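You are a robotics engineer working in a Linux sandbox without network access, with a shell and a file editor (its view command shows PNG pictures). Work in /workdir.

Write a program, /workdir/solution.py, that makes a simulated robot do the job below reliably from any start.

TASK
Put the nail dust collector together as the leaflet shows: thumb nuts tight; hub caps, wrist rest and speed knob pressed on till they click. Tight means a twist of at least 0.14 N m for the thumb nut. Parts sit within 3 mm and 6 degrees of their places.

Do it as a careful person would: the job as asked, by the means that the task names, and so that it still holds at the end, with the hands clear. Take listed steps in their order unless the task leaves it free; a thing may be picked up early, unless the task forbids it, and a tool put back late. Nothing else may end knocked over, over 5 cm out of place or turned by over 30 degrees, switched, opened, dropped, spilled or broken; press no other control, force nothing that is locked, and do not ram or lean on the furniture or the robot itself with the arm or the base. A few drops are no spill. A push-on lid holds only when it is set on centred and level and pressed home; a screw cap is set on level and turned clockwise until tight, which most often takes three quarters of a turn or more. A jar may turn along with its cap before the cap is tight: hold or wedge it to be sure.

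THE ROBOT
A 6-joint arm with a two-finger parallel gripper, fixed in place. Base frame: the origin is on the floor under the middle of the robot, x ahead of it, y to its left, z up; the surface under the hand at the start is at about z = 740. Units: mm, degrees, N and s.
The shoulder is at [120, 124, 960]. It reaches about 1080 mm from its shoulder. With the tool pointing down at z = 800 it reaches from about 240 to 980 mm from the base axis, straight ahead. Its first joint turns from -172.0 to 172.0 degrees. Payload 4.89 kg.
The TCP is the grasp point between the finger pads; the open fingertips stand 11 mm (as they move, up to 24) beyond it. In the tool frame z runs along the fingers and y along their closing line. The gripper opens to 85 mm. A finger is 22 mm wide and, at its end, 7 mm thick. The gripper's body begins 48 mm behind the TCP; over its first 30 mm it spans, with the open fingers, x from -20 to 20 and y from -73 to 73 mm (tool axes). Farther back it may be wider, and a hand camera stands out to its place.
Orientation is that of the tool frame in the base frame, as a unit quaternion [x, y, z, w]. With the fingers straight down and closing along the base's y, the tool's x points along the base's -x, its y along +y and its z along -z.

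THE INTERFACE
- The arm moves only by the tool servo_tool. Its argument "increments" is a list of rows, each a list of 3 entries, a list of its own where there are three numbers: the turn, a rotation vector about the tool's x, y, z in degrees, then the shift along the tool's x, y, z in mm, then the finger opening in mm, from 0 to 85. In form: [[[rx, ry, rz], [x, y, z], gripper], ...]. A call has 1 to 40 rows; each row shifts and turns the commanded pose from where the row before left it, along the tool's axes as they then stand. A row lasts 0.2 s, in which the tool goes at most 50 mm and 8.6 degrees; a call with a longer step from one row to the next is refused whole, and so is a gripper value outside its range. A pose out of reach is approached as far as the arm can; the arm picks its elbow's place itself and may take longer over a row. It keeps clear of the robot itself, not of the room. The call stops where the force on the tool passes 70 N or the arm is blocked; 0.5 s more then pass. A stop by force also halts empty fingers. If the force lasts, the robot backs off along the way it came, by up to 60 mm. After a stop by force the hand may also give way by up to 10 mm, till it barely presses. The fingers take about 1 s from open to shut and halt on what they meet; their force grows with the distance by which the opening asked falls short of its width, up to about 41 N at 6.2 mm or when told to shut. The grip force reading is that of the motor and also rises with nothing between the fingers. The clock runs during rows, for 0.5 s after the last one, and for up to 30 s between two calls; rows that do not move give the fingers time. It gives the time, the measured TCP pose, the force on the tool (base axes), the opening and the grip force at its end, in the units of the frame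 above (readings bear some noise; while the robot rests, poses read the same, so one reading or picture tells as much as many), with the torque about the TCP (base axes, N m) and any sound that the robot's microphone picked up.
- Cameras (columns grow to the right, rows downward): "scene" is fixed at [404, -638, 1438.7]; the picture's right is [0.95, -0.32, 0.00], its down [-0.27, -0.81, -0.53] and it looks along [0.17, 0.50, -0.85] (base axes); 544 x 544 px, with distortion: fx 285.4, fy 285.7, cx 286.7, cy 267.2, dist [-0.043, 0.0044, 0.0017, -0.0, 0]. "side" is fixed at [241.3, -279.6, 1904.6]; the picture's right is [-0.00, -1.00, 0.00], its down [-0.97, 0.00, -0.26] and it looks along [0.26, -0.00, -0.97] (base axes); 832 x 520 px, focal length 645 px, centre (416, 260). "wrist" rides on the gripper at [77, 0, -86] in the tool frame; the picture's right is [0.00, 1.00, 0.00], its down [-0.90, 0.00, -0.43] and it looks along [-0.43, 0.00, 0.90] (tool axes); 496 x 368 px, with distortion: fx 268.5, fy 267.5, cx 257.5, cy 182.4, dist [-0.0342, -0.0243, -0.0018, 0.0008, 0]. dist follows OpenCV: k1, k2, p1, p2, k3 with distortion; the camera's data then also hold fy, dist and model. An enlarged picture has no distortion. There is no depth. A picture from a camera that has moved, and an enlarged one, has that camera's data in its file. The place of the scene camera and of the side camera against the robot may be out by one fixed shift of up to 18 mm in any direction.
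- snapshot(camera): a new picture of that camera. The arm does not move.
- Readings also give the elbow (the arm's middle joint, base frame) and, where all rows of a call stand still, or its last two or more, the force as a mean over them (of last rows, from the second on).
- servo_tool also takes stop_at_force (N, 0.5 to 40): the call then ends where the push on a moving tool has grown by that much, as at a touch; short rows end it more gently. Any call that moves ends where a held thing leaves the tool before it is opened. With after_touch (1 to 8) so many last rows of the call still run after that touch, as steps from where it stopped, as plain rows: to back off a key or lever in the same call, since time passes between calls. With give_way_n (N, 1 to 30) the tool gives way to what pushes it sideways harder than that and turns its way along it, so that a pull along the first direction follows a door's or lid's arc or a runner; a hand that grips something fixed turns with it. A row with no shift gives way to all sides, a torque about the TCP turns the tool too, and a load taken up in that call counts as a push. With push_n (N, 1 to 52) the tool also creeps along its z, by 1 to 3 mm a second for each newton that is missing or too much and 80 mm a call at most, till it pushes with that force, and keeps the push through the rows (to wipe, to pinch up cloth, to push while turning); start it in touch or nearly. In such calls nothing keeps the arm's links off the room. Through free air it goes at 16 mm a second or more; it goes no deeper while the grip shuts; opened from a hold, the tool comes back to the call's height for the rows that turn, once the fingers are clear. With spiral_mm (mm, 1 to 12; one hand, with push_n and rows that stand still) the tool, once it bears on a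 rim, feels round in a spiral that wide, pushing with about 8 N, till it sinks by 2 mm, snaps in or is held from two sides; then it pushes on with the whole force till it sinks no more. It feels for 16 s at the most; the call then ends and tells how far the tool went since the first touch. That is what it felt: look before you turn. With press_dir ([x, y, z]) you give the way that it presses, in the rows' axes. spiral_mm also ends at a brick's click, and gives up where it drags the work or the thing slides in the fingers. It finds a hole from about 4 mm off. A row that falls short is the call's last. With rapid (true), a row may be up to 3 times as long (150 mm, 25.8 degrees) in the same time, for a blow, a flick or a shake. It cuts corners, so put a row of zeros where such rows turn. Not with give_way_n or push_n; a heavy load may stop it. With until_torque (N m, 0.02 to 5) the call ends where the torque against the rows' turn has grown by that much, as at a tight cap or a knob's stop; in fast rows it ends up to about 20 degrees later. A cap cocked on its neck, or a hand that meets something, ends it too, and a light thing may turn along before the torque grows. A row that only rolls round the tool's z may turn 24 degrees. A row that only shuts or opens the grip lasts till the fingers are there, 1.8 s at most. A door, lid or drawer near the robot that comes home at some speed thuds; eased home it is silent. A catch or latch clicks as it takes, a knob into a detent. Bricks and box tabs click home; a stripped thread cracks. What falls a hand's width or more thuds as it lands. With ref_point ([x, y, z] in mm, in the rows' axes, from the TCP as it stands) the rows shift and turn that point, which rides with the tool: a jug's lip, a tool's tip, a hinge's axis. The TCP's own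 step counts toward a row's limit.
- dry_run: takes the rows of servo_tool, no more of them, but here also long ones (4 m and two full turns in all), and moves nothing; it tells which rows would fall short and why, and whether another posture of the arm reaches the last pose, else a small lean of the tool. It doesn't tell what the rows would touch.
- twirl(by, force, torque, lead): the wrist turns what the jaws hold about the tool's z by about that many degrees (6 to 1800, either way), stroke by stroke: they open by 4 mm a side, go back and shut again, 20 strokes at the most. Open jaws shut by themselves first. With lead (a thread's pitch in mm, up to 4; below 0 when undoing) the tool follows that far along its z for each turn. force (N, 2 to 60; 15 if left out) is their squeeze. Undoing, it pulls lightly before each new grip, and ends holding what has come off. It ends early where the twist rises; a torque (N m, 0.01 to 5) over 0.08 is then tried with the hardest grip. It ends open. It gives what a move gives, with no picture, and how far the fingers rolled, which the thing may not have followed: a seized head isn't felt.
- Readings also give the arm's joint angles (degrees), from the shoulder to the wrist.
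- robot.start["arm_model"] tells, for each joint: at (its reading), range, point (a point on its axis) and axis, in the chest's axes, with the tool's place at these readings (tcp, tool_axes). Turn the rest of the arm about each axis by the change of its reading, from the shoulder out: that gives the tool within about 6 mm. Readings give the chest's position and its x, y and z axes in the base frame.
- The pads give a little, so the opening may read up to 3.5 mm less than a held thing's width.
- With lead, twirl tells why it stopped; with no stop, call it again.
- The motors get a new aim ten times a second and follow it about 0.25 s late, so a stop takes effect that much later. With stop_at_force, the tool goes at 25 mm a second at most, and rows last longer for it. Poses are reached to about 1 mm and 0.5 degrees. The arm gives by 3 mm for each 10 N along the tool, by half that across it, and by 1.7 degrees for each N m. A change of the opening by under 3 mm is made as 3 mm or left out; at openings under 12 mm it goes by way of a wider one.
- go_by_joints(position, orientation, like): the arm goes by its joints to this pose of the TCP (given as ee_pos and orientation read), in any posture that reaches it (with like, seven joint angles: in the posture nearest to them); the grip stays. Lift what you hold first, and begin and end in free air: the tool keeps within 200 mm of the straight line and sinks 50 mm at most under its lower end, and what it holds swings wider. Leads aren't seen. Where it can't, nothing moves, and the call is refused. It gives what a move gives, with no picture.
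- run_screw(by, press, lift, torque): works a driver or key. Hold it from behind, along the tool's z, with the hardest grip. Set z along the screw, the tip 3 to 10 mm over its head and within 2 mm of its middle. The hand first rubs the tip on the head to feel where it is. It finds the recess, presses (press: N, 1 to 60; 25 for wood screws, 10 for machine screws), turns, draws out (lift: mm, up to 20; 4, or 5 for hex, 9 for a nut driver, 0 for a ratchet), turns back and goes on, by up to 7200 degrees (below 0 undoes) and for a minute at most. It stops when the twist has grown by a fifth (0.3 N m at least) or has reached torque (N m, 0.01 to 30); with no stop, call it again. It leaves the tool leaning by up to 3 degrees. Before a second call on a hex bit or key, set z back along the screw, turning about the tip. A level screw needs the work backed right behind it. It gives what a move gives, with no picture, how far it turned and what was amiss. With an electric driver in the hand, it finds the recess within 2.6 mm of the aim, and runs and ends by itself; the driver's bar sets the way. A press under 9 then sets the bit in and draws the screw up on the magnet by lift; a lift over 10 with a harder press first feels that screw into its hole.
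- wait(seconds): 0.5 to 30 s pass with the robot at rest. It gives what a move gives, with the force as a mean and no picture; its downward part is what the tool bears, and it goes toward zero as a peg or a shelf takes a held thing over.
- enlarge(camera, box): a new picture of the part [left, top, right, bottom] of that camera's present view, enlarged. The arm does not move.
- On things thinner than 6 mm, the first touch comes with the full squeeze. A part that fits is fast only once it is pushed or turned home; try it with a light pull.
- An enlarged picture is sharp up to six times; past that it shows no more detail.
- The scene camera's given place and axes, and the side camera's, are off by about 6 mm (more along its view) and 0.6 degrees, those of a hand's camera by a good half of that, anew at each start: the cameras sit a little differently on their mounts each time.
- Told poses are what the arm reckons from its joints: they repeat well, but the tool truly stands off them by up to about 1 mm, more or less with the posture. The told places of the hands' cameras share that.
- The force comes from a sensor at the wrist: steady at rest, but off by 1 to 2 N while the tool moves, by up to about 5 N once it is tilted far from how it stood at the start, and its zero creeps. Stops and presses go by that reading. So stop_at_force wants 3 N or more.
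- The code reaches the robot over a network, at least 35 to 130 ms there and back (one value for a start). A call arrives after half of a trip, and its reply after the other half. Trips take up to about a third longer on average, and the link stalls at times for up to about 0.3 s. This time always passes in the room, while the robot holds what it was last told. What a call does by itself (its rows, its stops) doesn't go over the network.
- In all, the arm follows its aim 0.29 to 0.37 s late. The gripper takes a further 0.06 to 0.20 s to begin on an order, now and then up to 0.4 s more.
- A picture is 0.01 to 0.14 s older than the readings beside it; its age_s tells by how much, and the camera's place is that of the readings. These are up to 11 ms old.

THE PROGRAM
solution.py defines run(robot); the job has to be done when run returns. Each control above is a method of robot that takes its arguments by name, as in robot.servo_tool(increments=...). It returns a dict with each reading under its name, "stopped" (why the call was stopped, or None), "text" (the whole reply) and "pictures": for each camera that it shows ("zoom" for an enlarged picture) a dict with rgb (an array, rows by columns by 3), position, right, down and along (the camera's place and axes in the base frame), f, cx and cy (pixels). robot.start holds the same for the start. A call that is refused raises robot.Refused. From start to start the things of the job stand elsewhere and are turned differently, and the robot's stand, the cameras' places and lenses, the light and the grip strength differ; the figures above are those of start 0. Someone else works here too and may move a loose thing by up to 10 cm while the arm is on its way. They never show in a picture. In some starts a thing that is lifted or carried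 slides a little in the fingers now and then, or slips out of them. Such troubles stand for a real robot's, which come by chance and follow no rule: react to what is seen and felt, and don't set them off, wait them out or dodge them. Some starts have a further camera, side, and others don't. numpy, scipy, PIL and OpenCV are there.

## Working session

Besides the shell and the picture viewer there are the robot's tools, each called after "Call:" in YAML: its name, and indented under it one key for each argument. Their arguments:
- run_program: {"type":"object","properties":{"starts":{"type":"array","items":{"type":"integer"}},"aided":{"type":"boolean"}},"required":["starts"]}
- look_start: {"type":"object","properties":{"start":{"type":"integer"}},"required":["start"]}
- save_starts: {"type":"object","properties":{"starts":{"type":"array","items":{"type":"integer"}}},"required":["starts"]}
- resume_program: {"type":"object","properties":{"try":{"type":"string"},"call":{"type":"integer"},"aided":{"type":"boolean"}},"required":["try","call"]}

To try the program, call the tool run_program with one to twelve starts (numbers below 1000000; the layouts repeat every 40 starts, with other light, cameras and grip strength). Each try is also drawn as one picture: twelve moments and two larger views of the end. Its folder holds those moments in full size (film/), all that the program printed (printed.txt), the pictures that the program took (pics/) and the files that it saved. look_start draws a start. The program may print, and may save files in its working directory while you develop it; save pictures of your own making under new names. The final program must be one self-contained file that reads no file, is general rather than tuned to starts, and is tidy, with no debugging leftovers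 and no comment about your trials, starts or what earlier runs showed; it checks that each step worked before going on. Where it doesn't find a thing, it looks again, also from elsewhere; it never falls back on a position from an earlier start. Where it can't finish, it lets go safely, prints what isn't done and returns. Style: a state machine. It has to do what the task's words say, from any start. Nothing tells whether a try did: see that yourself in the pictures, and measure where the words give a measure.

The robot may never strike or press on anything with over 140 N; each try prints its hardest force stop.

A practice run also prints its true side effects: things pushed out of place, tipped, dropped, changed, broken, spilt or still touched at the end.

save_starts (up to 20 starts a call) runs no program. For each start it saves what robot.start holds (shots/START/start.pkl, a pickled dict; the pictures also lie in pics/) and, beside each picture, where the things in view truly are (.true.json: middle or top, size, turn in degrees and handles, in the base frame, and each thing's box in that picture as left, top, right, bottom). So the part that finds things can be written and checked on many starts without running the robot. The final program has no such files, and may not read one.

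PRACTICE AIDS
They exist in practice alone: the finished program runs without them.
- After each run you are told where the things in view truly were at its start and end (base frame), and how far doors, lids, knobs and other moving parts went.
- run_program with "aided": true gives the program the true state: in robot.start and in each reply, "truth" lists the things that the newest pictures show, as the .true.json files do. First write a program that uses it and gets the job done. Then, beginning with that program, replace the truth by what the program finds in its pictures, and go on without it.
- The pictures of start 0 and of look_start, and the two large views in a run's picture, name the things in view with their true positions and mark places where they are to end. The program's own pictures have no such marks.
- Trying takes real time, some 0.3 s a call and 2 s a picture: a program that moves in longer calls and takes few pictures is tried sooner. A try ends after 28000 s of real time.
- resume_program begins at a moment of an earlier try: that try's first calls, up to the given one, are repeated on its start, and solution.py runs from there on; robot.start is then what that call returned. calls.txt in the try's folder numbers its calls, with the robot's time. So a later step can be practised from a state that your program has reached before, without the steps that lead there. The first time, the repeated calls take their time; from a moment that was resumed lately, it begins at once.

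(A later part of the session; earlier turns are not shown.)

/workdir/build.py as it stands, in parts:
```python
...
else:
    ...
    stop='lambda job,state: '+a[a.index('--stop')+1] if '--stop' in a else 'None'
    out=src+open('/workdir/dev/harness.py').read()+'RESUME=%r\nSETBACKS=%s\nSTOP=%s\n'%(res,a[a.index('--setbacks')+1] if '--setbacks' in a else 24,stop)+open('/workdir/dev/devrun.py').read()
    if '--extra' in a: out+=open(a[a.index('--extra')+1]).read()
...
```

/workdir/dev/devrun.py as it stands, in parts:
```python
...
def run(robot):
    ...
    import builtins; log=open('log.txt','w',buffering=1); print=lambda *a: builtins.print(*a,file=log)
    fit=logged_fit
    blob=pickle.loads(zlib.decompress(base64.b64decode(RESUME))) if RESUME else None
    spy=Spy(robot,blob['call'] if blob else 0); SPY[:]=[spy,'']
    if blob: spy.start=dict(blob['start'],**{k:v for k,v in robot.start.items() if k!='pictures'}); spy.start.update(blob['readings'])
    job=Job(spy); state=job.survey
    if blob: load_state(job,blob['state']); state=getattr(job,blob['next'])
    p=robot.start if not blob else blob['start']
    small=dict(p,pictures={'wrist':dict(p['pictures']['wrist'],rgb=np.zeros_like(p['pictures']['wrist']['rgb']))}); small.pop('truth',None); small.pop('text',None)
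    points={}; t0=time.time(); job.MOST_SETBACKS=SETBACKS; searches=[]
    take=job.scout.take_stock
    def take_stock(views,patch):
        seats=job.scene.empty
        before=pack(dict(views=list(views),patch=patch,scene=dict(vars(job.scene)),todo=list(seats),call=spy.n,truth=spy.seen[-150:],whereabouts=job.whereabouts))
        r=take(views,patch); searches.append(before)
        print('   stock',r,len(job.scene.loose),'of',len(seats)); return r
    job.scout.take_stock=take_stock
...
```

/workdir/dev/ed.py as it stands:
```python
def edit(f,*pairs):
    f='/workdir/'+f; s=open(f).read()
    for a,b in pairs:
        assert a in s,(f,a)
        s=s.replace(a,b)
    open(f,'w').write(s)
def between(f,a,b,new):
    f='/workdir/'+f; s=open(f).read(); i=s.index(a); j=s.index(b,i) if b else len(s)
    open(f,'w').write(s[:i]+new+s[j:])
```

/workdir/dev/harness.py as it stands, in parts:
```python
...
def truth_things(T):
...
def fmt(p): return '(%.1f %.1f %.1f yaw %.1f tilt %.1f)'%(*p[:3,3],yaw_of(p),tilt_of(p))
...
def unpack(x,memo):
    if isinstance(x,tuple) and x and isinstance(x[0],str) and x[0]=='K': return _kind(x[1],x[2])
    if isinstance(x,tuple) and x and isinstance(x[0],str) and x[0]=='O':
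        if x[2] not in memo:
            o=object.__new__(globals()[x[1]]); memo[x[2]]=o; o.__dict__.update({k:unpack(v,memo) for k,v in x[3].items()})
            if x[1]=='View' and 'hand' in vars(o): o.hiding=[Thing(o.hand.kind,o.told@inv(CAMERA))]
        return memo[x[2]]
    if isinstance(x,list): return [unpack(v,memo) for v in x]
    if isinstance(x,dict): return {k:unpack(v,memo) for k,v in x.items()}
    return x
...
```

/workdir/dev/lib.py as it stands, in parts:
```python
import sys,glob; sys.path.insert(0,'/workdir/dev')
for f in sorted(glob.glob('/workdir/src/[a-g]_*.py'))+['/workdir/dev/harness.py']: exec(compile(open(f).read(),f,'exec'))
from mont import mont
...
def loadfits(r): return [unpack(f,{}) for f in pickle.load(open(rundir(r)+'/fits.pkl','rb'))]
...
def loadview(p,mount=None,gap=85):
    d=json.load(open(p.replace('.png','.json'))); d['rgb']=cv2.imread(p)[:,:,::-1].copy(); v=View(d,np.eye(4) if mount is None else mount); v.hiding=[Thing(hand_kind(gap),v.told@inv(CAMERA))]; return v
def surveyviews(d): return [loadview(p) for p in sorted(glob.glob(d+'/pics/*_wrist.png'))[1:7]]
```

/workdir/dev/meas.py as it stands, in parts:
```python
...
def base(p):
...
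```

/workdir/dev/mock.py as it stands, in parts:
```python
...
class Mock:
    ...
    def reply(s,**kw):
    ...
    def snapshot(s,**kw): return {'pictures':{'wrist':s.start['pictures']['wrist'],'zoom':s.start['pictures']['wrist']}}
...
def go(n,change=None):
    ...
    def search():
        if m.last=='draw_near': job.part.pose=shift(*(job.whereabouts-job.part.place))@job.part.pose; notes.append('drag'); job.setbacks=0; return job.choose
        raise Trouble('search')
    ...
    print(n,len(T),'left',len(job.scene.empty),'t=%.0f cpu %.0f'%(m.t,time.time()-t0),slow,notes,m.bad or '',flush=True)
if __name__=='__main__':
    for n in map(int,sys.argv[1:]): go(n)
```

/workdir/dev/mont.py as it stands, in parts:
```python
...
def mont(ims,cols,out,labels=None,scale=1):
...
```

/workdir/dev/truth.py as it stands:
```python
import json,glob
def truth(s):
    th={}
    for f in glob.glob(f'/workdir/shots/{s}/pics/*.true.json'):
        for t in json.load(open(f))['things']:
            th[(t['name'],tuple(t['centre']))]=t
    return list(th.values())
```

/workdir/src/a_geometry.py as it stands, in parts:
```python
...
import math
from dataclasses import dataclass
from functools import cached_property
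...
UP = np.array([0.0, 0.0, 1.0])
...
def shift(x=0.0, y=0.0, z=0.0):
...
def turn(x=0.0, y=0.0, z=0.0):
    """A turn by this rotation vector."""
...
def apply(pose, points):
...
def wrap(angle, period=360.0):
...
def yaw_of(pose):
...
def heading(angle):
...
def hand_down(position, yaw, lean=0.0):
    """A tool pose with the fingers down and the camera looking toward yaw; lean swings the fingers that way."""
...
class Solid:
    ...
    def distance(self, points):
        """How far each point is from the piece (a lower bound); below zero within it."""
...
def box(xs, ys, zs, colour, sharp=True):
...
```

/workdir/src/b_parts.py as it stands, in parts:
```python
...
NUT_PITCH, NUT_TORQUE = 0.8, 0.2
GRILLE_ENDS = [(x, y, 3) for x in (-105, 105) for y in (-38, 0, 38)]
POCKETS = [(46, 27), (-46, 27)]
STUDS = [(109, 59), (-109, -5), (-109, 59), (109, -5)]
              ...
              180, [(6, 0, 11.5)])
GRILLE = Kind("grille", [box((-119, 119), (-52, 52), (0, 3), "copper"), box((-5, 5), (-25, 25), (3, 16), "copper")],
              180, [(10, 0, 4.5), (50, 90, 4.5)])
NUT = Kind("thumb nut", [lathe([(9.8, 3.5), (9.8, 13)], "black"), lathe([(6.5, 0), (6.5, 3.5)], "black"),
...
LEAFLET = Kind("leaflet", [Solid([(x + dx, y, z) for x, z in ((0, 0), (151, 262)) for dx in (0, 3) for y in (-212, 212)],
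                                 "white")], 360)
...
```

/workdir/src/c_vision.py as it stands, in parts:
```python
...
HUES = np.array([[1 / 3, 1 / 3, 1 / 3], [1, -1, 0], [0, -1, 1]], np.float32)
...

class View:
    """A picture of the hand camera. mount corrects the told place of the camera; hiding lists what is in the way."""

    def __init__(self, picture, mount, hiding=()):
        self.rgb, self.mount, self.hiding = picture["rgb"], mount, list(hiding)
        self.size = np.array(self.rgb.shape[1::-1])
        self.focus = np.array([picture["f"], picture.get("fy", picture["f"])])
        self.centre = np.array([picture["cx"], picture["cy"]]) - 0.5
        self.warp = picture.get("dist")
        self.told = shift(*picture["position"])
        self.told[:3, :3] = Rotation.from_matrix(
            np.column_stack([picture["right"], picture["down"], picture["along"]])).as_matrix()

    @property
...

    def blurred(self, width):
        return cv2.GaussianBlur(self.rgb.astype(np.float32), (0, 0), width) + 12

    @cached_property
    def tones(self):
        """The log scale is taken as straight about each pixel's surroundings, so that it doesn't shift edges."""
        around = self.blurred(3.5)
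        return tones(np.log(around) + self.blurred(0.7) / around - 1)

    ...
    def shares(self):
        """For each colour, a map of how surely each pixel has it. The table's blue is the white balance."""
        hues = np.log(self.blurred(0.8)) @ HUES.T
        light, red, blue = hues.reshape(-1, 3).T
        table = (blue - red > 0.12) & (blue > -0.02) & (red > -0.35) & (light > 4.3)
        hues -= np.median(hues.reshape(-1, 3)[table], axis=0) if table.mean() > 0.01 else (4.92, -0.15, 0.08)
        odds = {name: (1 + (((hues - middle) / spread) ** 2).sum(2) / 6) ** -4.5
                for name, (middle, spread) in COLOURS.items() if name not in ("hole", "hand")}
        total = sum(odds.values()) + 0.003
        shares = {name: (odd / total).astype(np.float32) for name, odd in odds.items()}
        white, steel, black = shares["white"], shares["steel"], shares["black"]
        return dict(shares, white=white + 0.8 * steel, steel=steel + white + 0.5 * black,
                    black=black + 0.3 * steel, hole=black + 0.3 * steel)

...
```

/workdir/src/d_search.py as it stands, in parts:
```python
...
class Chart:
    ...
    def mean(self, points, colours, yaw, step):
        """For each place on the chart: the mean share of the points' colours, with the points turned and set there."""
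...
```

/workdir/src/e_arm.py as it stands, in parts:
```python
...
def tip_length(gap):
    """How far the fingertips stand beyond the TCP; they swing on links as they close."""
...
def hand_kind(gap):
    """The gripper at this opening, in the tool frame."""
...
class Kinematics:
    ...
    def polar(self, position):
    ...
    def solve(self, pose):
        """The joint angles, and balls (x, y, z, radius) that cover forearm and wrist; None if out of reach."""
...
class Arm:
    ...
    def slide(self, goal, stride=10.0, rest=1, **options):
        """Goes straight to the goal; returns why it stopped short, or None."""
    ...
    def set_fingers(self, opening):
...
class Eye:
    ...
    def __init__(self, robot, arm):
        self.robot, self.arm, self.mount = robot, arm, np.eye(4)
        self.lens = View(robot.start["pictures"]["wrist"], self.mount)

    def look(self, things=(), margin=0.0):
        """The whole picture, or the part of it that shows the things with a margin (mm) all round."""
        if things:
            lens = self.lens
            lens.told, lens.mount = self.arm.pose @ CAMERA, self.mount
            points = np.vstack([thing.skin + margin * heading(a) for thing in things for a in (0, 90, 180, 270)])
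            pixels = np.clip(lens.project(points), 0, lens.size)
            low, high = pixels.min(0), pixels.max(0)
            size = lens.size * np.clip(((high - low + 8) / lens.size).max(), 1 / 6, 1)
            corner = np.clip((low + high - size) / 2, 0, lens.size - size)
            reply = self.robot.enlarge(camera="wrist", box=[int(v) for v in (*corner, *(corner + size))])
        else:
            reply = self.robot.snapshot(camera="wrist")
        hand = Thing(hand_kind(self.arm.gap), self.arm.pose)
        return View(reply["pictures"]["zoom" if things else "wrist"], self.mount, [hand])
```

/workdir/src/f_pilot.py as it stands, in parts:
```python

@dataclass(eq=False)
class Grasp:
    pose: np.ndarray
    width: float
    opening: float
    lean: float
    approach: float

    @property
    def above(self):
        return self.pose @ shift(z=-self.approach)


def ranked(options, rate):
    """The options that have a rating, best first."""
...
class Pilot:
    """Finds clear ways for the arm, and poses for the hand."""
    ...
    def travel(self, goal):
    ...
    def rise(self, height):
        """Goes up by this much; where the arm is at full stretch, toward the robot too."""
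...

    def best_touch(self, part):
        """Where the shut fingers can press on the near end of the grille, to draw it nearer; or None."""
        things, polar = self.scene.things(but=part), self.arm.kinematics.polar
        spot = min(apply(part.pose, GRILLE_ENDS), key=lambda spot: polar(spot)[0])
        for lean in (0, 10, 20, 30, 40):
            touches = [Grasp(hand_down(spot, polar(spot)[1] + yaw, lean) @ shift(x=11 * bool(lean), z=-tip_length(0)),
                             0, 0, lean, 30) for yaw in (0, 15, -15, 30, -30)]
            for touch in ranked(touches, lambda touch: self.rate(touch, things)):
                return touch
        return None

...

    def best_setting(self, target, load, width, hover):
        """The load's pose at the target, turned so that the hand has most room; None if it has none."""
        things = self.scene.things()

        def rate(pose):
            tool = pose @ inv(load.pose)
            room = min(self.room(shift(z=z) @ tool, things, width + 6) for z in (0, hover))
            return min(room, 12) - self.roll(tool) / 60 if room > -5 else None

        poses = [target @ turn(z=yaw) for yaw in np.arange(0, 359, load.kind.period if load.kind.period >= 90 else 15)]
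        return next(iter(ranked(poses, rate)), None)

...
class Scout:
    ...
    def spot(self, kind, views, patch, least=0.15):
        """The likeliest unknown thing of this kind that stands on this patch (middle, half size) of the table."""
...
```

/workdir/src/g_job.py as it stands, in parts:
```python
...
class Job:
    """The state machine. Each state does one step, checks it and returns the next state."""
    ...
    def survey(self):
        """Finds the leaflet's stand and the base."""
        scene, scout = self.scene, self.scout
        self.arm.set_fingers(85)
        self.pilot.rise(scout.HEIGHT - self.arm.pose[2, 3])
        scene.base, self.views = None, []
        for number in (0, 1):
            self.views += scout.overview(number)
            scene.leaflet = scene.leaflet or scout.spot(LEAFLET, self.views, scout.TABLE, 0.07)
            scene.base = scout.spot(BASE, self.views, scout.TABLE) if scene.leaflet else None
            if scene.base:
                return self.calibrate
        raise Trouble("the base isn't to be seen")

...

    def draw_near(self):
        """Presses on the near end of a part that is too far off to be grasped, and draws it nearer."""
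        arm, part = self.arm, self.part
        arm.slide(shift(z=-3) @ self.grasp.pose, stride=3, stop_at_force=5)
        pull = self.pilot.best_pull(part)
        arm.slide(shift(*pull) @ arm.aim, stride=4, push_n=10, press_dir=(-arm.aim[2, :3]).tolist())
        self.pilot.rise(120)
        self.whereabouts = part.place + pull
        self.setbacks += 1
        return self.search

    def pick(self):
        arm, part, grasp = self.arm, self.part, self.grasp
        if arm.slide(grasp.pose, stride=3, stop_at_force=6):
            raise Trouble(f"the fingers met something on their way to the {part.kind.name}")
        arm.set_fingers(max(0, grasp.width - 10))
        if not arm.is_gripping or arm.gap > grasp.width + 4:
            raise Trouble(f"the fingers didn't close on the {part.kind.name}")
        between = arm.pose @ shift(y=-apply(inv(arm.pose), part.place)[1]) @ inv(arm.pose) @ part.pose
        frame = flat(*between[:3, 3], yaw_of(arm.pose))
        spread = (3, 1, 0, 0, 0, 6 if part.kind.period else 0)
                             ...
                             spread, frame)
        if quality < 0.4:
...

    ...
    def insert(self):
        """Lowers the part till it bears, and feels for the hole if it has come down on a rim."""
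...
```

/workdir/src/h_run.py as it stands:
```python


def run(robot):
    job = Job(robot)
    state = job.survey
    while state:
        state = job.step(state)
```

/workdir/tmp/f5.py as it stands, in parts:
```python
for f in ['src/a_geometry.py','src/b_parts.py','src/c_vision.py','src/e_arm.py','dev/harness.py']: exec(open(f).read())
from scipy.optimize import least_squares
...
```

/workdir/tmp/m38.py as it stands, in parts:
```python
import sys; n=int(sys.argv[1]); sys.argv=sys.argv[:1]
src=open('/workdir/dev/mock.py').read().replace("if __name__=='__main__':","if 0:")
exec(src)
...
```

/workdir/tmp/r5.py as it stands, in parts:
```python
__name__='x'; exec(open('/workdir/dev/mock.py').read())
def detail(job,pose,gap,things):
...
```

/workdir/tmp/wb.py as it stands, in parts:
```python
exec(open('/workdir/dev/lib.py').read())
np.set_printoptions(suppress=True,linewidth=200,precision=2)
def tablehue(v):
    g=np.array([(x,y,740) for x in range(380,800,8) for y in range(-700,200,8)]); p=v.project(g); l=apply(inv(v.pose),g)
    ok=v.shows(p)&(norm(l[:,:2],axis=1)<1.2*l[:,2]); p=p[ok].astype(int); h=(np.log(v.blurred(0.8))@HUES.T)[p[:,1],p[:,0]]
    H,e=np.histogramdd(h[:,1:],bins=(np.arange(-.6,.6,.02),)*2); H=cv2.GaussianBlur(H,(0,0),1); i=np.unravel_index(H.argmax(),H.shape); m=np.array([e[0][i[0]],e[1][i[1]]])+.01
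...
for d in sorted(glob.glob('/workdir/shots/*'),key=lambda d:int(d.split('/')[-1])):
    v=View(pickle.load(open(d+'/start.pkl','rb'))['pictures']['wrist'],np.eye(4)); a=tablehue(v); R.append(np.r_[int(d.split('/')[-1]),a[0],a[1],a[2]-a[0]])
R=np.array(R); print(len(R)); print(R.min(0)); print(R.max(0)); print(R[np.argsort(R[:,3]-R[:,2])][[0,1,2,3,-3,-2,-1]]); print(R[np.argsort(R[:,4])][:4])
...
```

```bash
cd /workdir && cat > tmp/e.py <<'EOF'
import sys; sys.path.insert(0,'/workdir/dev')
from ed import *
edit('src/c_vision.py',('''class View:
    """A picture of the hand camera. mount corrects the told place of the camera; hiding lists what is in the way."""

    def __init__(self, picture, mount, hiding=()):
        self.rgb, self.mount, self.hiding = picture["rgb"], mount, list(hiding)
''','''def blurred(rgb, width):
    return cv2.GaussianBlur(rgb.astype(np.float32), (0, 0), width) + 12


def hues_of(rgb):
    return np.log(blurred(rgb, 0.8)) @ HUES.T


def table_colour(hues, guess=None):
    """The colour of the table, which serves as the white balance. It is the bluest of the large surfaces."""
    hues = hues.reshape(-1, 3)
    lit = hues[hues[:, 0] > 4.3]
    if guess is None:
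        order = np.argsort(lit[:, 1] - lit[:, 2])
        guess = np.median(lit[order[:len(order) // 4]], axis=0)
    table = lit[norm(lit[:, 1:] - guess[1:], axis=1) < 0.06]
    return np.median(table, axis=0) if len(table) > 0.03 * len(hues) else guess


class View:
    """A picture of the hand camera.

    mount corrects the told place of the camera, table is the table's colour, and hiding lists what is in the way.
    """

    def __init__(self, picture, mount, table, hiding=()):
        self.rgb, self.mount, self.table, self.hiding = picture["rgb"], mount, table, list(hiding)
'''),('''    def blurred(self, width):
        return cv2.GaussianBlur(self.rgb.astype(np.float32), (0, 0), width) + 12

''',''),('self.blurred(3.5)','blurred(self.rgb, 3.5)'),('self.blurred(0.7)','blurred(self.rgb, 0.7)'),
('''        """For each colour, a map of how surely each pixel has it. The table's blue is the white balance."""
        hues = np.log(self.blurred(0.8)) @ HUES.T
        light, red, blue = hues.reshape(-1, 3).T
        table = (blue - red > 0.12) & (blue > -0.02) & (red > -0.35) & (light > 4.3)
        hues -= np.median(hues.reshape(-1, 3)[table], axis=0) if table.mean() > 0.01 else (4.92, -0.15, 0.08)
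''','''        """For each colour, a map of how surely each pixel has it."""
        hues = hues_of(self.rgb)
        hues -= table_colour(hues, self.table)
'''))
edit('src/e_arm.py',('''        self.lens = View(robot.start["pictures"]["wrist"], self.mount)
''','''        picture = robot.start["pictures"]["wrist"]
        self.lens = View(picture, self.mount, table_colour(hues_of(picture["rgb"])))
'''),('self.mount, [hand])','self.mount, self.lens.table, [hand])'))
edit('dev/lib.py',("v=View(d,np.eye(4) if mount is None else mount)","v=View(d,np.eye(4) if mount is None else mount,table_colour(hues_of(cv2.imread(p.rsplit('/',1)[0]+'/000_wrist.png')[:,:,::-1].copy())))"))
edit('dev/harness.py',("            if x[1]=='View' and 'hand'","            if x[1]=='View' and 'table' not in vars(o): o.table=table_colour(hues_of(o.rgb))\n            if x[1]=='View' and 'hand'"))
edit('dev/devrun.py',("rgb=np.zeros_like(p['pictures']['wrist']['rgb'])","rgb=np.zeros_like(p['pictures']['wrist']['rgb'])+(np.exp(inv(HUES)@job.eye.lens.table)-12).round().astype(np.uint8)"))
edit('tmp/wb.py',("v.blurred(0.8)","blurred(v.rgb,0.8)"),("['wrist'],np.eye(4))","['wrist'],np.eye(4),None)"),("a[2]-a[0]","table_colour(hues_of(v.rgb))-a[0]"))
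EOF
python3 tmp/e.py; python3 tmp/wb.py | head -3;  python3 tmp/s1.py 14:21 | sort -k3 -r | head -12
```

```text
40
[ 0.    4.77 -0.2   0.03  0.31 -0.02 -0.01 -0.  ]
[39.    5.2  -0.03  0.14  0.69  0.07  0.    0.01]
base sc 0.83 q 0.88 like 0.84 shown 1.00 (620.8 -383.7 740.0 yaw -87.9 tilt 0.0)
base sc 0.83 q 0.24 like 0.82 shown 1.00 (620.5 -384.1 740.0 yaw 92.0 tilt 0.0)
leaflet sc 0.66 q 0.70 like 0.75 shown 0.83 (818.6 -403.9 740.0 yaw 2.1 tilt 0.0)
leaflet sc 0.56 q 0.10 like 0.69 shown 0.92 (819.0 -337.1 740.0 yaw -6.4 tilt 0.0)
base sc 0.56 q 0.09 like 0.56 shown 1.00 (655.6 -349.8 740.0 yaw -175.2 tilt 0.0)
base sc 0.56 q 0.08 like 0.51 shown 1.00 (648.1 -351.0 740.0 yaw 6.8 tilt 0.0)
leaflet sc 0.53 q 0.46 like 0.74 shown 0.80 (820.4 -449.0 740.0 yaw 2.0 tilt 0.0)
base sc 0.50 q 0.26 like 0.63 shown 1.00 (622.6 -435.9 740.0 yaw -87.9 tilt 0.0)
base sc 0.50 q 0.15 like 0.67 shown 1.00 (622.5 -440.2 740.0 yaw 91.9 tilt 0.0)
leaflet sc 0.50 q 0.13 like 0.75 shown 0.80 (867.1 -352.9 740.0 yaw -21.0 tilt 0.0)
base sc 0.50 q 0.11 like 0.42 shown 1.00 (548.7 -399.0 740.0 yaw -80.0 tilt 0.0)
base sc 0.50 q 0.09 like 0.60 shown 1.00 (544.7 -395.2 740.0 yaw 102.9 tilt 0.0)
```

```bash
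cd /workdir && cat > tmp/e.py <<'EOF'
import sys; sys.path.insert(0,'/workdir/dev')
from ed import *
between('src/f_pilot.py','    def best_touch(self, part):','    def best_setting','''    def hooks(self, part, lean):
        """All poses of the shut fingers that reach behind the grille's handle, leaning this much."""
        bearing, fingers = self.arm.kinematics.polar(part.place)[1], hand_kind(0).skin
        sides = [side for side in yaw_of(part.pose) + np.arange(0, 360, 90) if abs(wrap(side - bearing)) < 65]
        for side, yaw, sign in itertools.product(sides, range(-24, 25, 12), (1, -1)):
            hand = hand_down(part.place + 5.5 * UP, bearing + yaw + 90 - 90 * sign, sign * lean)
            for behind in range(12, 70, 3):
                pose = shift(*behind * heading(side)) @ hand @ shift(x=-11 * sign, z=-tip_length(0))
                if part.distance(apply(pose, fingers)).min() > 2:
                    yield Grasp(pose, 0, 0, lean, 30, side + 180)
                    break

    def best_hook(self, part):
        """How a grille that is too far off to be grasped can be drawn nearer; or None."""
        things, bearing = self.scene.things(but=part), self.arm.kinematics.polar(part.place)[1]

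        def rate(hook):
            poses = [shift(*share * DRAW * heading(hook.pull)) for share in (0.3, 0.65, 1)]
            room = min(min(self.room(pose @ hook.pose, things, 0),
                           *(thing.distance(apply(pose, part.skin)).min() for thing in things)) for pose in poses)
            return min(room, 12) - abs(wrap(hook.pull - bearing - 180)) / 10 if room > 2.5 else None

        for lean in (15, 25, 32, 38, 44):
            hooks = ranked(self.hooks(part, lean), lambda hook: self.rate(hook, things))
            for hook in ranked([replace(hook, pull=hook.pull + aside) for hook in hooks for aside in (0, -18, 18)], rate):
                return hook
        return None

''')
edit('src/f_pilot.py',('''@dataclass(eq=False)
class Grasp:
    pose''','''@dataclass(eq=False)
class Grasp:
    """A pose of the hand at a part. A hook has no width, but a heading in which it pulls."""
    pose'''),('''    approach: float
''','''    approach: float
    pull: float = 0.0
'''))
edit('src/a_geometry.py',('import dataclass','import dataclass, replace'))
edit('src/b_parts.py',('GRILLE_ENDS = [(x, y, 3) for x in (-105, 105) for y in (-38, 0, 38)]\n','DRAW = 70\n'),
('box((-5, 5), (-25, 25), (3, 16), "copper")','box((-6, 6), (-23.5, 23.5), (3, 16), "copper")'),('[(10, 0, 4.5), (50, 90, 4.5)]','[(12, 0, 4.5), (48, 90, 4.5)]'))
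between('src/g_job.py','    def draw_near(self):','    def pick(self):','''    def draw_near(self):
        """Hooks the handle of a grille that is too far off to be grasped, and draws it nearer."""
        arm, pull = self.arm, DRAW * heading(self.grasp.pull)
        arm.slide(self.grasp.pose, stride=3, stop_at_force=5)
        arm.slide(shift(*pull) @ arm.aim, stride=4, stop_at_force=12)
        arm.slide(arm.aim @ shift(z=-self.grasp.approach), stride=6)
        self.pilot.rise(80)
        self.whereabouts = self.part.place + pull
        self.setbacks += 1
        return self.search

''')
edit('src/g_job.py',('best_touch','best_hook'),('''            scene.leaflet = scene.leaflet or scout.spot(LEAFLET, self.views, scout.TABLE, 0.07)
''','''            known, scene.leaflet = scene.leaflet, None
            scene.leaflet = scout.spot(LEAFLET, self.views, scout.TABLE, 0.07) or known
'''))
edit('dev/mock.py',("notes.append('drag')","notes.append('drag lean %d off %.0f r %.0f'%(job.grasp.lean,wrap(job.grasp.pull-180-job.arm.kinematics.polar(job.part.place)[1]),job.arm.kinematics.polar(job.part.place)[0]))"))
EOF
python3 tmp/e.py; (timeout 570 python3 dev/mock.py 17 29 23 > tmp/mockA.txt 2>&1 & timeout 570 python3 dev/mock.py 26 27 36 > tmp/mockB.txt 2>&1; wait); cat tmp/mockA.txt tmp/mockB.txt | cut -c1-220
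```

```text
locate: the grille can't be reached
17 0 left 7 t=285 cpu 8 (1.1, 'locate') ['rotor lean 8 w30'] 
locate: the grille can't be reached
29 0 left 7 t=325 cpu 15 (1.3, 'locate') ['nut lean 8 w20', 'nut lean 35 w20', 'rotor lean 15 w30'] 
locate: the grille can't be reached
23 0 left 7 t=283 cpu 8 (1.0, 'locate') ['nut lean 22 w20'] 
locate: the grille can't be reached
26 0 left 7 t=284 cpu 12 (1.4, 'locate') ['rotor lean 15 w30'] 
27 0 left 0 t=1093 cpu 22 (1.7, 'locate') ['nut lean 0 w20', 'drag lean 38 off 54 r 979', 'grille lean 22 w48'] 
locate: the grille can't be reached
36 0 left 7 t=284 cpu 9 (1.0, 'locate') ['nut lean 0 w20'] 
```

```bash
cd /workdir && cat > tmp/m38.py <<'EOF'
import sys; n=int(sys.argv[1]); sys.argv=sys.argv[:1]
src=open('/workdir/dev/mock.py').read().replace("if __name__=='__main__':","if 0:")
exec(src)
def b(P,part):
    things=P.scene.things(but=part); print(n,P.arm.kinematics.polar(part.place),yaw_of(part.pose),fmt(P.scene.base.pose))
    for lean in (32,38,44,50,56):
        H=list(P.hooks(part,lean)); ok=[g for g in H if P.arm.kinematics.solve(g.pose)]
        R=sorted([(round(float(P.room(g.pose,things,0)),1),min(things,key=lambda t:P.room(g.pose,[t],0)).kind.name,round(yaw_of(g.pose@turn(y=180))),round(g.pull),round(P.arm.kinematics.polar(g.pose[:3,3])[0])) for g in ok])[::-1]
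        print('  ',lean,len(H),len(ok),R[:3])
    raise SystemExit
Pilot.best_hook=b
go(n)
EOF
for n in 17 29 23 26 36; do timeout 200 python3 tmp/m38.py $n; done
```

```text
17 (1064.8356727683386, -45.14838504583668) -179.0 (599.0 -348.0 740.0 yaw -87.0 tilt 0.0)
   32 20 0 []
   38 20 0 []
   44 20 0 []
   50 20 0 []
   56 20 0 []
29 (1050.0007809520905, -47.23077402928508) -88.0 (672.0 -475.0 740.0 yaw -93.0 tilt 0.0)
   32 20 0 []
   38 20 0 []
   44 20 3 [(6.7, 'base', 145, 92, 1057), (6.7, 'base', -35, 92, 1057), (-16.3, 'base', -47, 92, 1057)]
   50 20 5 [(6.4, 'fan duct', 145, 92, 1057), (2.7, 'leaflet', -35, 92, 1057), (-28.5, 'fan duct', -47, 92, 1057)]
   56 20 8 [(20.8, 'base', 157, 92, 1056), (1.1, 'base', 145, 92, 1057), (-12.0, 'leaflet', -35, 92, 1057)]
23 (1064.7133041340285, -42.25160775580302) 154.0 (737.0 -351.0 740.0 yaw -84.0 tilt 0.0)
   32 10 0 []
   38 10 0 []
   44 10 0 []
   50 10 0 []
   56 10 0 []
26 (1055.124646665028, -37.676857690802585) -81.0 (705.0 -310.0 740.0 yaw -86.0 tilt 0.0)
   32 20 0 []
   38 20 0 []
   44 20 0 []
   50 20 4 [(30.0, 'leaflet', 154, 99, 1062), (2.7, 'leaflet', -26, 99, 1062), (2.7, 'leaflet', -38, 99, 1061)]
   56 20 4 [(25.7, 'leaflet', 154, 99, 1059), (-12.0, 'leaflet', -26, 99, 1061), (-12.0, 'leaflet', -38, 99, 1061)]
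36 (1063.591472323843, -37.13601689917509) 165.0 (704.0 -310.0 740.0 yaw -90.0 tilt 0.0)
   32 10 0 []
   38 10 0 []
   44 10 0 []
   50 10 0 []
   56 10 0 []
```

```bash
cd /workdir && cat > tmp/v.py <<'EOF'
exec(open('/workdir/dev/lib.py').read())
F=loadfits('14:26'); G=loadfits('14:17')
mont([cv2.resize(f['views'][0].rgb,None,fx=1.5,fy=1.5,interpolation=cv2.INTER_CUBIC) for f in (F[4],F[6],G[4],G[5])],2,'/workdir/tmp/a.png')
EOF
python3 tmp/v.py; grep -n "draw_near\|^ *4[0-5] " runs/014_start17/calls.txt | head; sed -n 38,46p runs/014_start17/calls.txt | cut -c1-200
```

```text
40:40 97.1 s servo_tool
41:41 97.2 s enlarge
42:42 99.2 s servo_tool
43:43 102.3 s servo_tool
44:44 106.5 s servo_tool
45:45 108.8 s servo_tool
38 90.8 s servo_tool
39 95.5 s servo_tool
40 97.1 s servo_tool
41 97.2 s enlarge
42 99.2 s servo_tool
43 102.3 s servo_tool
44 106.5 s servo_tool
45 108.8 s servo_tool
46 111.0 s servo_tool
```

View /workdir/tmp/a.png

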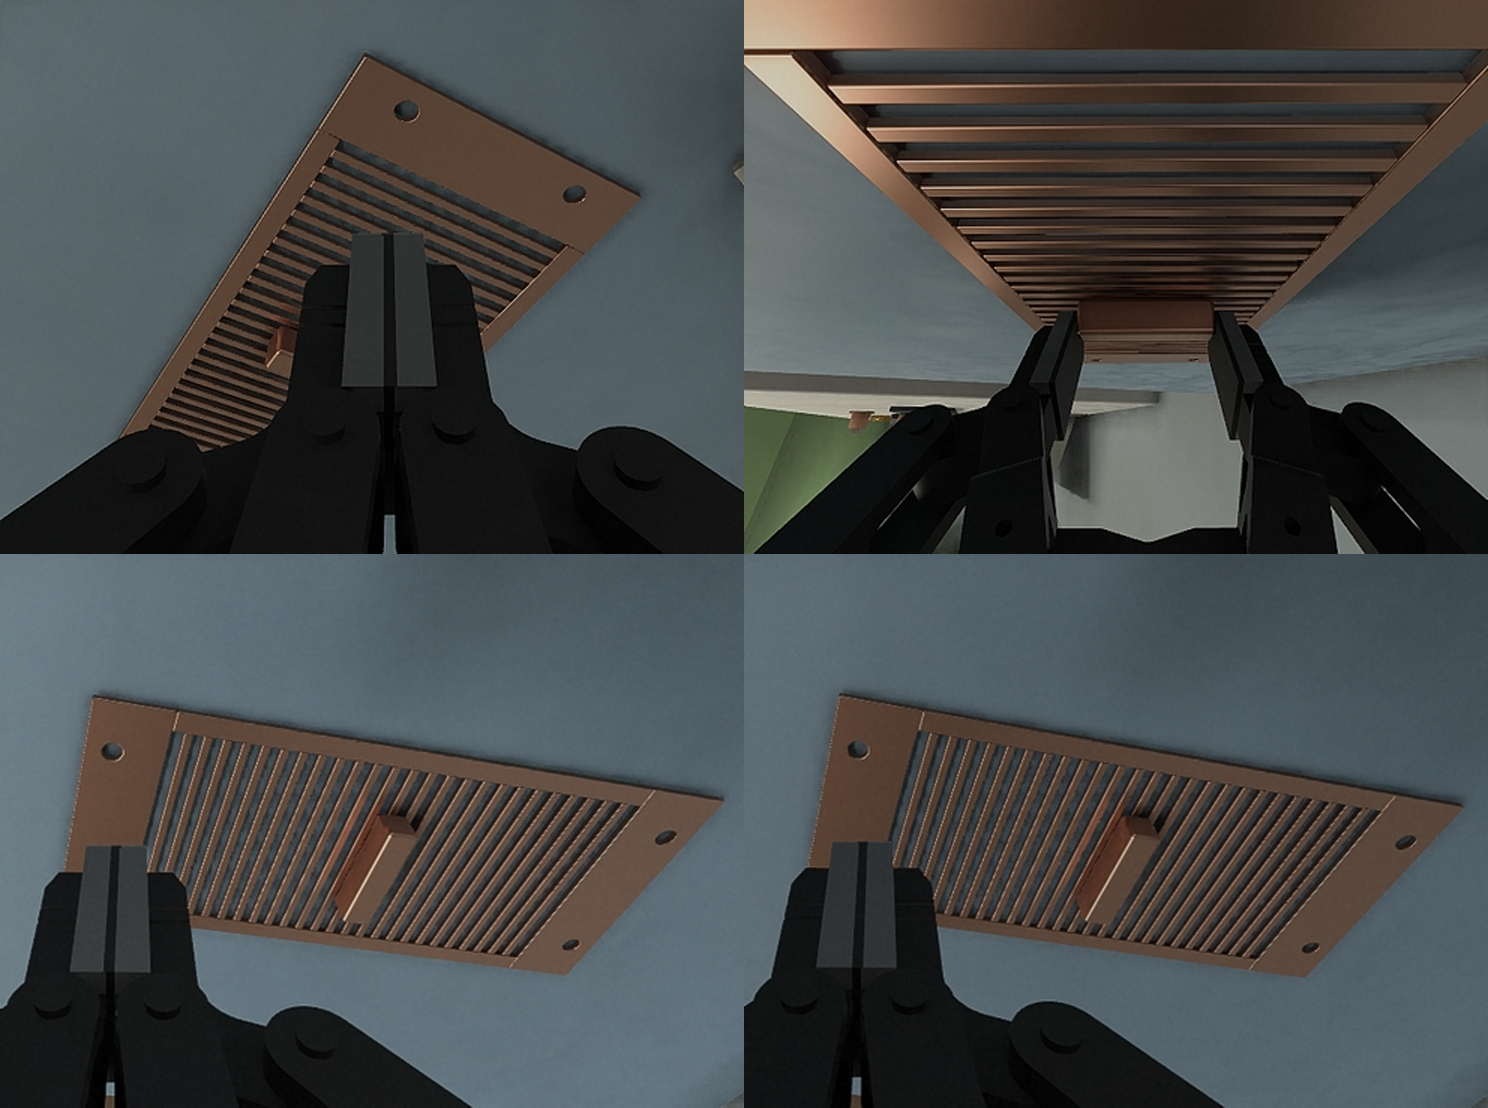

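```bash
cd /workdir && cat > tmp/x2.py <<'EOF'

def run(robot):
    job=Job(robot); arm,pilot,scene=job.arm,job.pilot,job.scene; polar=arm.kinematics.polar
    def see():
        T=truth_things(robot.snapshot(camera='scene')['truth']); return [t for t in T if t.kind is GRILLE][0],T
    g,T=see(); scene.loose=[t for t in T if t is not g]; scene.loose.append(g)
    arm.set_fingers(0); pilot.rise(100)
    for xin,N,speed in ((80,4,4),(80,10,4),(80,25,4),(80,10,1.5),(80,4,4),(105,25,4)):
        spot=min(apply(g.pose,[(x,y,3) for x in (-xin,xin) for y in (-20,0,20)]),key=lambda s:polar(s)[0]); touch=None
        for lean in (25,35,45):
            touches=[Grasp(hand_down(spot,polar(spot)[1]+yaw,lean)@shift(x=-11,z=-tip_length(0)),0,0,lean,30) for yaw in (0,15,-15,30,-30)]
            touch=next(iter(ranked(touches,lambda t:pilot.rate(t,scene.things(but=g)))),None)
            if touch: break
        pilot.travel(touch.above)
        arm.slide(shift(z=-3)@touch.pose,stride=3,stop_at_force=4); z0=arm.pose[2,3]-touch.pose[2,3]
        pull=-30*heading(polar(spot)[1])
        st=arm.slide(shift(*pull)@arm.aim,stride=speed,push_n=N,press_dir=(-arm.aim[2,:3]).tolist()); F=arm.reply['contact_force']; z1=arm.pose[2,3]-touch.pose[2,3]
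        pilot.rise(40); h,T=see(); d=apply(h.pose@inv(g.pose),spot)-spot
        print('xin',xin,'N',N,'v',speed,'lean',lean,'z %.1f %.1f'%(z0,z1),'F',F,'spot moved %.0f'%norm(d),'r %.0f'%polar(h.place)[0],st or ''); g.pose=h.pose
EOF
python3 build.py dev --extra tmp/x2.py
```

```text
built 1635 lines
```

Call:
run_program:
  starts: [17,23,36]
  aided: true

```text
start 17: the program ran to its end; ended at 67 s after 33 calls; force stops 0; side effects: none; picture: runs/015_start17/film.png
truly, at the start (base frame, mm): dust collector base middle [599.0, -348.0, 794.0], turned -87.0 degrees; fan motor middle [431.0, -149.0, 766.0], turned 66.0 degrees; fan rotor middle [555.0, -696.0, 749.0], turned 32.0 degrees; fan motor middle [436.0, -81.0, 766.0], turned -158.0 degrees; fan rotor middle [805.0, -575.0, 749.0], turned 172.0 degrees; fan duct middle [776.0, -8.0, 781.0], turned 108.0 degrees; pleated filter middle [610.0, -77.0, 751.0], turned -96.0 degrees; grille middle [811.0, -755.0, 748.0], turned -179.0 degrees; hub cap middle [489.0, -519.0, 746.0], turned 160.0 degrees; hub cap middle [449.0, -468.0, 746.0], turned 115.0 degrees; thumb nut middle [751.0, -149.0, 746.0], turned 42.0 degrees; thumb nut middle [802.0, -245.0, 746.0], turned 15.0 degrees; thumb nut middle [829.0, -406.0, 746.0], turned -111.0 degrees; thumb nut middle [660.0, -552.0, 746.0], turned 2.0 degrees; wrist rest middle [508.0, -117.0, 767.0], turned -88.0 degrees; speed knob middle [491.0, -582.0, 748.0], turned -66.0 degrees
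truly, at the end (base frame, mm): dust collector base middle [599.0, -348.0, 794.0], turned -87.0 degrees; fan motor middle [431.0, -149.0, 766.0], turned 66.0 degrees; fan rotor middle [555.0, -696.0, 749.0], turned 32.0 degrees; fan motor middle [436.0, -81.0, 766.0], turned -158.0 degrees; fan rotor middle [805.0, -575.0, 749.0], turned 172.0 degrees; fan duct middle [776.0, -8.0, 781.0], turned 108.0 degrees; pleated filter middle [610.0, -77.0, 751.0], turned -96.0 degrees; grille middle [718.0, -665.0, 748.0], turned 174.0 degrees; hub cap middle [489.0, -519.0, 746.0], turned 160.0 degrees; hub cap middle [449.0, -468.0, 746.0], turned 115.0 degrees; thumb nut middle [751.0, -149.0, 746.0], turned 42.0 degrees; thumb nut middle [802.0, -245.0, 746.0], turned 15.0 degrees; thumb nut middle [829.0, -406.0, 746.0], turned -111.0 degrees; thumb nut middle [660.0, -552.0, 746.0], turned 2.0 degrees; wrist rest middle [508.0, -117.0, 767.0], turned -88.0 degrees; speed knob middle [491.0, -582.0, 748.0], turned -66.0 degrees
xin 80 N 4 v 4 lean 25 z -0.3 -0.6 F [1.5, -1.2, 4.2] spot moved 21 r 1046 
xin 80 N 10 v 4 lean 25 z -0.5 -0.7 F [3.0, -2.1, 8.9] spot moved 23 r 1023 
xin 80 N 25 v 4 lean 25 z -0.6 -1.0 F [5.7, -6.8, 24.0] spot moved 27 r 996 
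xin 80 N 10 v 1.5 lean 25 z -0.6 -0.6 F [2.2, -3.3, 9.1] spot moved 21 r 976 
xin 80 N 4 v 4 lean 25 z -0.4 -0.6 F [1.6, -1.1, 4.8] spot moved 18 r 959 
xin 105 N 25 v 4 lean 25 z -0.6 -1.0 F [6.2, -6.4, 25.2] spot moved 25 r 935

start 23: the program ran to its end; ended at 63 s after 33 calls; force stops 0; side effects: none; picture: runs/015_start23/film.png
truly, at the start (base frame, mm): dust collector base middle [737.0, -351.0, 794.0], turned -84.0 degrees; fan motor middle [560.0, -280.0, 766.0], turned 83.0 degrees; fan rotor middle [745.0, -543.0, 749.0], turned -102.0 degrees; fan motor middle [564.0, -405.0, 766.0], turned -95.0 degrees; fan rotor middle [621.0, -717.0, 749.0], turned -135.0 degrees; fan duct middle [887.0, -34.0, 781.0], turned 35.0 degrees; pleated filter middle [673.0, -70.0, 751.0], turned -71.0 degrees; grille middle [848.0, -716.0, 748.0], turned 154.0 degrees; hub cap middle [558.0, -509.0, 746.0], turned 177.0 degrees; hub cap middle [669.0, -539.0, 746.0], turned 128.0 degrees; thumb nut middle [865.0, -576.0, 746.0], turned 140.0 degrees; thumb nut middle [871.0, -331.0, 746.0], turned 166.0 degrees; thumb nut middle [623.0, -547.0, 746.0], turned -1.0 degrees; thumb nut middle [497.0, -571.0, 746.0], turned 132.0 degrees; wrist rest middle [560.0, -66.0, 767.0], turned -89.0 degrees; speed knob middle [567.0, -349.0, 748.0], turned 152.0 degrees
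truly, at the end (base frame, mm): dust collector base middle [737.0, -351.0, 794.0], turned -84.0 degrees; fan motor middle [560.0, -280.0, 766.0], turned 83.0 degrees; fan rotor middle [749.0, -530.0, 749.0], turned -121.0 degrees; fan motor middle [564.0, -405.0, 766.0], turned -95.0 degrees; fan rotor middle [621.0, -717.0, 749.0], turned -135.0 degrees; fan duct middle [887.0, -34.0, 781.0], turned 35.0 degrees; pleated filter middle [673.0, -70.0, 751.0], turned -71.0 degrees; grille middle [751.0, -632.0, 748.0], turned 152.0 degrees; hub cap middle [660.0, -533.0, 746.0], turned 130.0 degrees; thumb nut middle [865.0, -576.0, 746.0], turned 140.0 degrees; thumb nut middle [871.0, -331.0, 746.0], turned 166.0 degrees; thumb nut middle [623.0, -547.0, 746.0], turned -1.0 degrees; wrist rest middle [560.0, -66.0, 767.0], turned -89.0 degrees; speed knob middle [567.0, -349.0, 748.0], turned 152.0 degrees; leaflet middle [1031.0, -360.0, 873.0], turned -90.0 degrees
xin 80 N 4 v 4 lean 25 z -0.3 -0.3 F [1.4, -0.4, 4.4] spot moved 16 r 1048 
xin 80 N 10 v 4 lean 25 z -0.3 -0.7 F [3.2, -2.0, 10.6] spot moved 23 r 1026 
xin 80 N 25 v 4 lean 25 z -0.4 -0.9 F [6.8, -5.2, 25.0] spot moved 26 r 1000 
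xin 80 N 10 v 1.5 lean 25 z -0.3 -0.4 F [2.3, -2.8, 10.2] spot moved 21 r 979 
xin 80 N 4 v 4 lean 25 z -0.4 -0.4 F [2.0, 0.2, 4.8] spot moved 18 r 961 
xin 105 N 25 v 4 lean 25 z -0.4 -0.6 F [6.1, -5.9, 24.3] spot moved 25 r 936

start 36: the program crashed; ended at 47 s after 23 calls; force stops 0; side effects: none; picture: runs/015_start36/film.png
truly, at the start (base frame, mm): dust collector base middle [704.0, -310.0, 794.0], turned -90.0 degrees; fan motor middle [505.0, -265.0, 766.0], turned -26.0 degrees; fan rotor middle [619.0, -542.0, 749.0], turned -67.0 degrees; fan motor middle [579.0, -433.0, 766.0], turned 88.0 degrees; fan rotor middle [645.0, -694.0, 749.0], turned 8.0 degrees; fan duct middle [779.0, -31.0, 781.0], turned -82.0 degrees; pleated filter middle [642.0, -57.0, 751.0], turned -85.0 degrees; grille middle [908.0, -642.0, 748.0], turned 165.0 degrees; hub cap middle [861.0, -333.0, 746.0], turned -37.0 degrees; hub cap middle [522.0, -487.0, 746.0], turned 135.0 degrees; thumb nut middle [877.0, -181.0, 746.0], turned -169.0 degrees; thumb nut middle [574.0, -382.0, 746.0], turned -10.0 degrees; thumb nut middle [843.0, -403.0, 746.0], turned -157.0 degrees; thumb nut middle [775.0, -472.0, 746.0], turned -22.0 degrees; wrist rest middle [524.0, -102.0, 767.0], turned 110.0 degrees; speed knob middle [748.0, -547.0, 748.0], turned -109.0 degrees
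truly, at the end (base frame, mm): dust collector base middle [704.0, -310.0, 794.0], turned -90.0 degrees; fan motor middle [505.0, -265.0, 766.0], turned -26.0 degrees; fan rotor middle [619.0, -542.0, 749.0], turned -67.0 degrees; fan motor middle [579.0, -433.0, 766.0], turned 88.0 degrees; fan rotor middle [645.0, -694.0, 749.0], turned 8.0 degrees; fan duct middle [779.0, -31.0, 781.0], turned -82.0 degrees; pleated filter middle [642.0, -57.0, 751.0], turned -85.0 degrees; grille middle [839.0, -588.0, 748.0], turned 164.0 degrees; hub cap middle [861.0, -333.0, 746.0], turned -37.0 degrees; hub cap middle [522.0, -487.0, 746.0], turned 135.0 degrees; thumb nut middle [877.0, -181.0, 746.0], turned -169.0 degrees; thumb nut middle [574.0, -382.0, 746.0], turned -10.0 degrees; thumb nut middle [843.0, -403.0, 746.0], turned -157.0 degrees; thumb nut middle [775.0, -472.0, 746.0], turned -22.0 degrees; wrist rest middle [524.0, -102.0, 767.0], turned 110.0 degrees; speed knob middle [717.0, -537.0, 748.0], turned -83.0 degrees
xin 80 N 4 v 4 lean 25 z -0.0 -0.0 F [1.6, -0.6, 4.4] spot moved 18 r 1045 
xin 80 N 10 v 4 lean 25 z 0.3 -0.1 F [3.6, -2.5, 10.3] spot moved 22 r 1023 
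xin 80 N 25 v 4 lean 25 z 0.3 -0.4 F [8.3, -7.0, 25.9] spot moved 25 r 998 
xin 80 N 10 v 1.5 lean 25 z 0.1 -0.1 F [2.8, -3.3, 8.9] spot moved 22 r 976 
Traceback (most recent call last):
  File "solution.py", line 1629, in run
    pilot.travel(touch.above)
                 ^^^^^^^^^^^
AttributeError: 'NoneType' object has no attribute 'above'
```

```bash
cd /workdir && cat > tmp/e.py <<'EOF'
import sys; sys.path.insert(0,'/workdir/dev')
from ed import *
between('src/f_pilot.py','    def hooks(self, part, lean):','    def best_setting','''    def best_touch(self, part):
        """Where the shut fingers can press on the near slats of the grille, to draw it nearer; or None."""
        things, polar = self.scene.things(but=part), self.arm.kinematics.polar
        spot = min(apply(part.pose, GRILLE_SLATS), key=lambda spot: polar(spot)[0])
        for lean in (15, 25, 35, 45):
            touches = [Grasp(hand_down(spot, polar(spot)[1] + yaw + 90 - 90 * sign, sign * lean)
                             @ shift(x=-11 * sign, z=-tip_length(0)), 0, 0, lean, 30)
                       for yaw in range(-30, 31, 15) for sign in (1, -1)]
            for touch in ranked(touches, lambda touch: self.rate(touch, things)):
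                if self.best_pull(part, touch.pose) is not None:
                    return touch
        return None

    def best_pull(self, part, tool):
        """The shift by which the hand draws the part nearer and keeps it clear of other things; or None."""
        things, bearing = self.scene.things(but=part), self.arm.kinematics.polar(part.place)[1]

        def rate(pull):
            room = min(min(self.room(pose @ tool, things, 0),
                           *(thing.distance(apply(pose, part.skin)).min() for thing in things))
                       for pose in (shift(*pull / 2), shift(*pull)))
            return min(room, 12) - pull @ heading(bearing) / 5 if room > 2.5 else None

        pulls = [-length * heading(bearing + angle) for length in (70, 45, 25) for angle in range(-45, 46, 15)]
        return next(iter(ranked(pulls, rate)), None)

''')
edit('src/f_pilot.py',('''    """A pose of the hand at a part. A hook has no width, but a heading in which it pulls."""
''','''    """A pose of the hand at a part; a mere touch has no width."""
'''),('''    pull: float = 0.0
''',''))
edit('src/a_geometry.py',('import dataclass, replace','import dataclass'))
edit('src/b_parts.py',('DRAW = 70\n','GRILLE_SLATS = [(x, y, 3) for x in (-80, 80) for y in (-20, 0, 20)]\n'))
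between('src/g_job.py','    def draw_near(self):','    def pick(self):','''    def draw_near(self):
        """Presses on the slats of a grille that is too far off to be grasped, and draws it nearer."""
        arm, pull = self.arm, self.pilot.best_pull(self.part, self.grasp.pose)
        arm.slide(shift(z=-3) @ self.grasp.pose, stride=3, stop_at_force=5)
        arm.slide(shift(*pull) @ arm.aim, stride=4, push_n=15, press_dir=(-arm.aim[2, :3]).tolist())
        self.pilot.rise(120)
        self.whereabouts = self.part.place + pull
        self.setbacks += 1
        return self.search

''')
edit('src/g_job.py',('best_hook','best_touch'))
edit('dev/mock.py',("notes.append('drag lean %d off %.0f r %.0f'%(job.grasp.lean,wrap(job.grasp.pull-180-job.arm.kinematics.polar(job.part.place)[1]),job.arm.kinematics.polar(job.part.place)[0]))","notes.append('drag lean %d r %.0f'%(job.grasp.lean,job.arm.kinematics.polar(job.part.place)[0]))"))
EOF
python3 tmp/e.py; (timeout 570 python3 dev/mock.py 17 29 23 > tmp/mockA.txt 2>&1 & timeout 570 python3 dev/mock.py 26 27 36 > tmp/mockB.txt 2>&1; wait); cat tmp/mockA.txt tmp/mockB.txt | cut -c1-220; python3 build.py dev --setbacks 8
```

```text
17 0 left 0 t=1099 cpu 16 (1.1, 'locate') ['rotor lean 8 w30', 'drag lean 25 r 995', 'grille lean 30 w48'] 
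29 0 left 0 t=1142 cpu 23 (1.1, 'locate') ['nut lean 8 w20', 'nut lean 35 w20', 'rotor lean 15 w30', 'drag lean 25 r 990', 'grille lean 30 w12'] 
23 0 left 0 t=1094 cpu 19 (1.3, 'locate') ['nut lean 22 w20', 'drag lean 25 r 995', 'grille lean 22 w48'] 
26 0 left 0 t=1100 cpu 24 (1.4, 'locate') ['rotor lean 15 w30', 'drag lean 25 r 995', 'grille lean 30 w12'] 
27 0 left 0 t=1092 cpu 26 (1.9, 'locate') ['nut lean 0 w20', 'drag lean 15 r 979', 'grille lean 22 w48'] 
36 0 left 0 t=1101 cpu 21 (1.8, 'locate') ['nut lean 0 w20', 'drag lean 25 r 1015', 'grille lean 30 w48'] 
built 1612 lines
```

```bash
cd /workdir && ls -ld --time-style=full-iso runs/014_start17 runs/014_start17/log.txt runs/015_start17 tmp/x1.py tmp/s1.py tmp/wb.py tmp/v.py tmp/x2.py tmp/m38.py | cut -c30-
```

```text
 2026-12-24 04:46:32.178260906 +0000 runs/014_start17
 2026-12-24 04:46:10.758847816 +0000 runs/014_start17/log.txt
 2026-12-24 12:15:48.961050307 +0000 runs/015_start17
 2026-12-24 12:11:41.869061403 +0000 tmp/m38.py
 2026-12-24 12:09:04.217068483 +0000 tmp/s1.py
 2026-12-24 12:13:46.723201637 +0000 tmp/v.py
 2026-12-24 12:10:01.658431647 +0000 tmp/wb.py
 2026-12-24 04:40:01.786278438 +0000 tmp/x1.py
 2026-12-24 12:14:11.145054699 +0000 tmp/x2.py
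```

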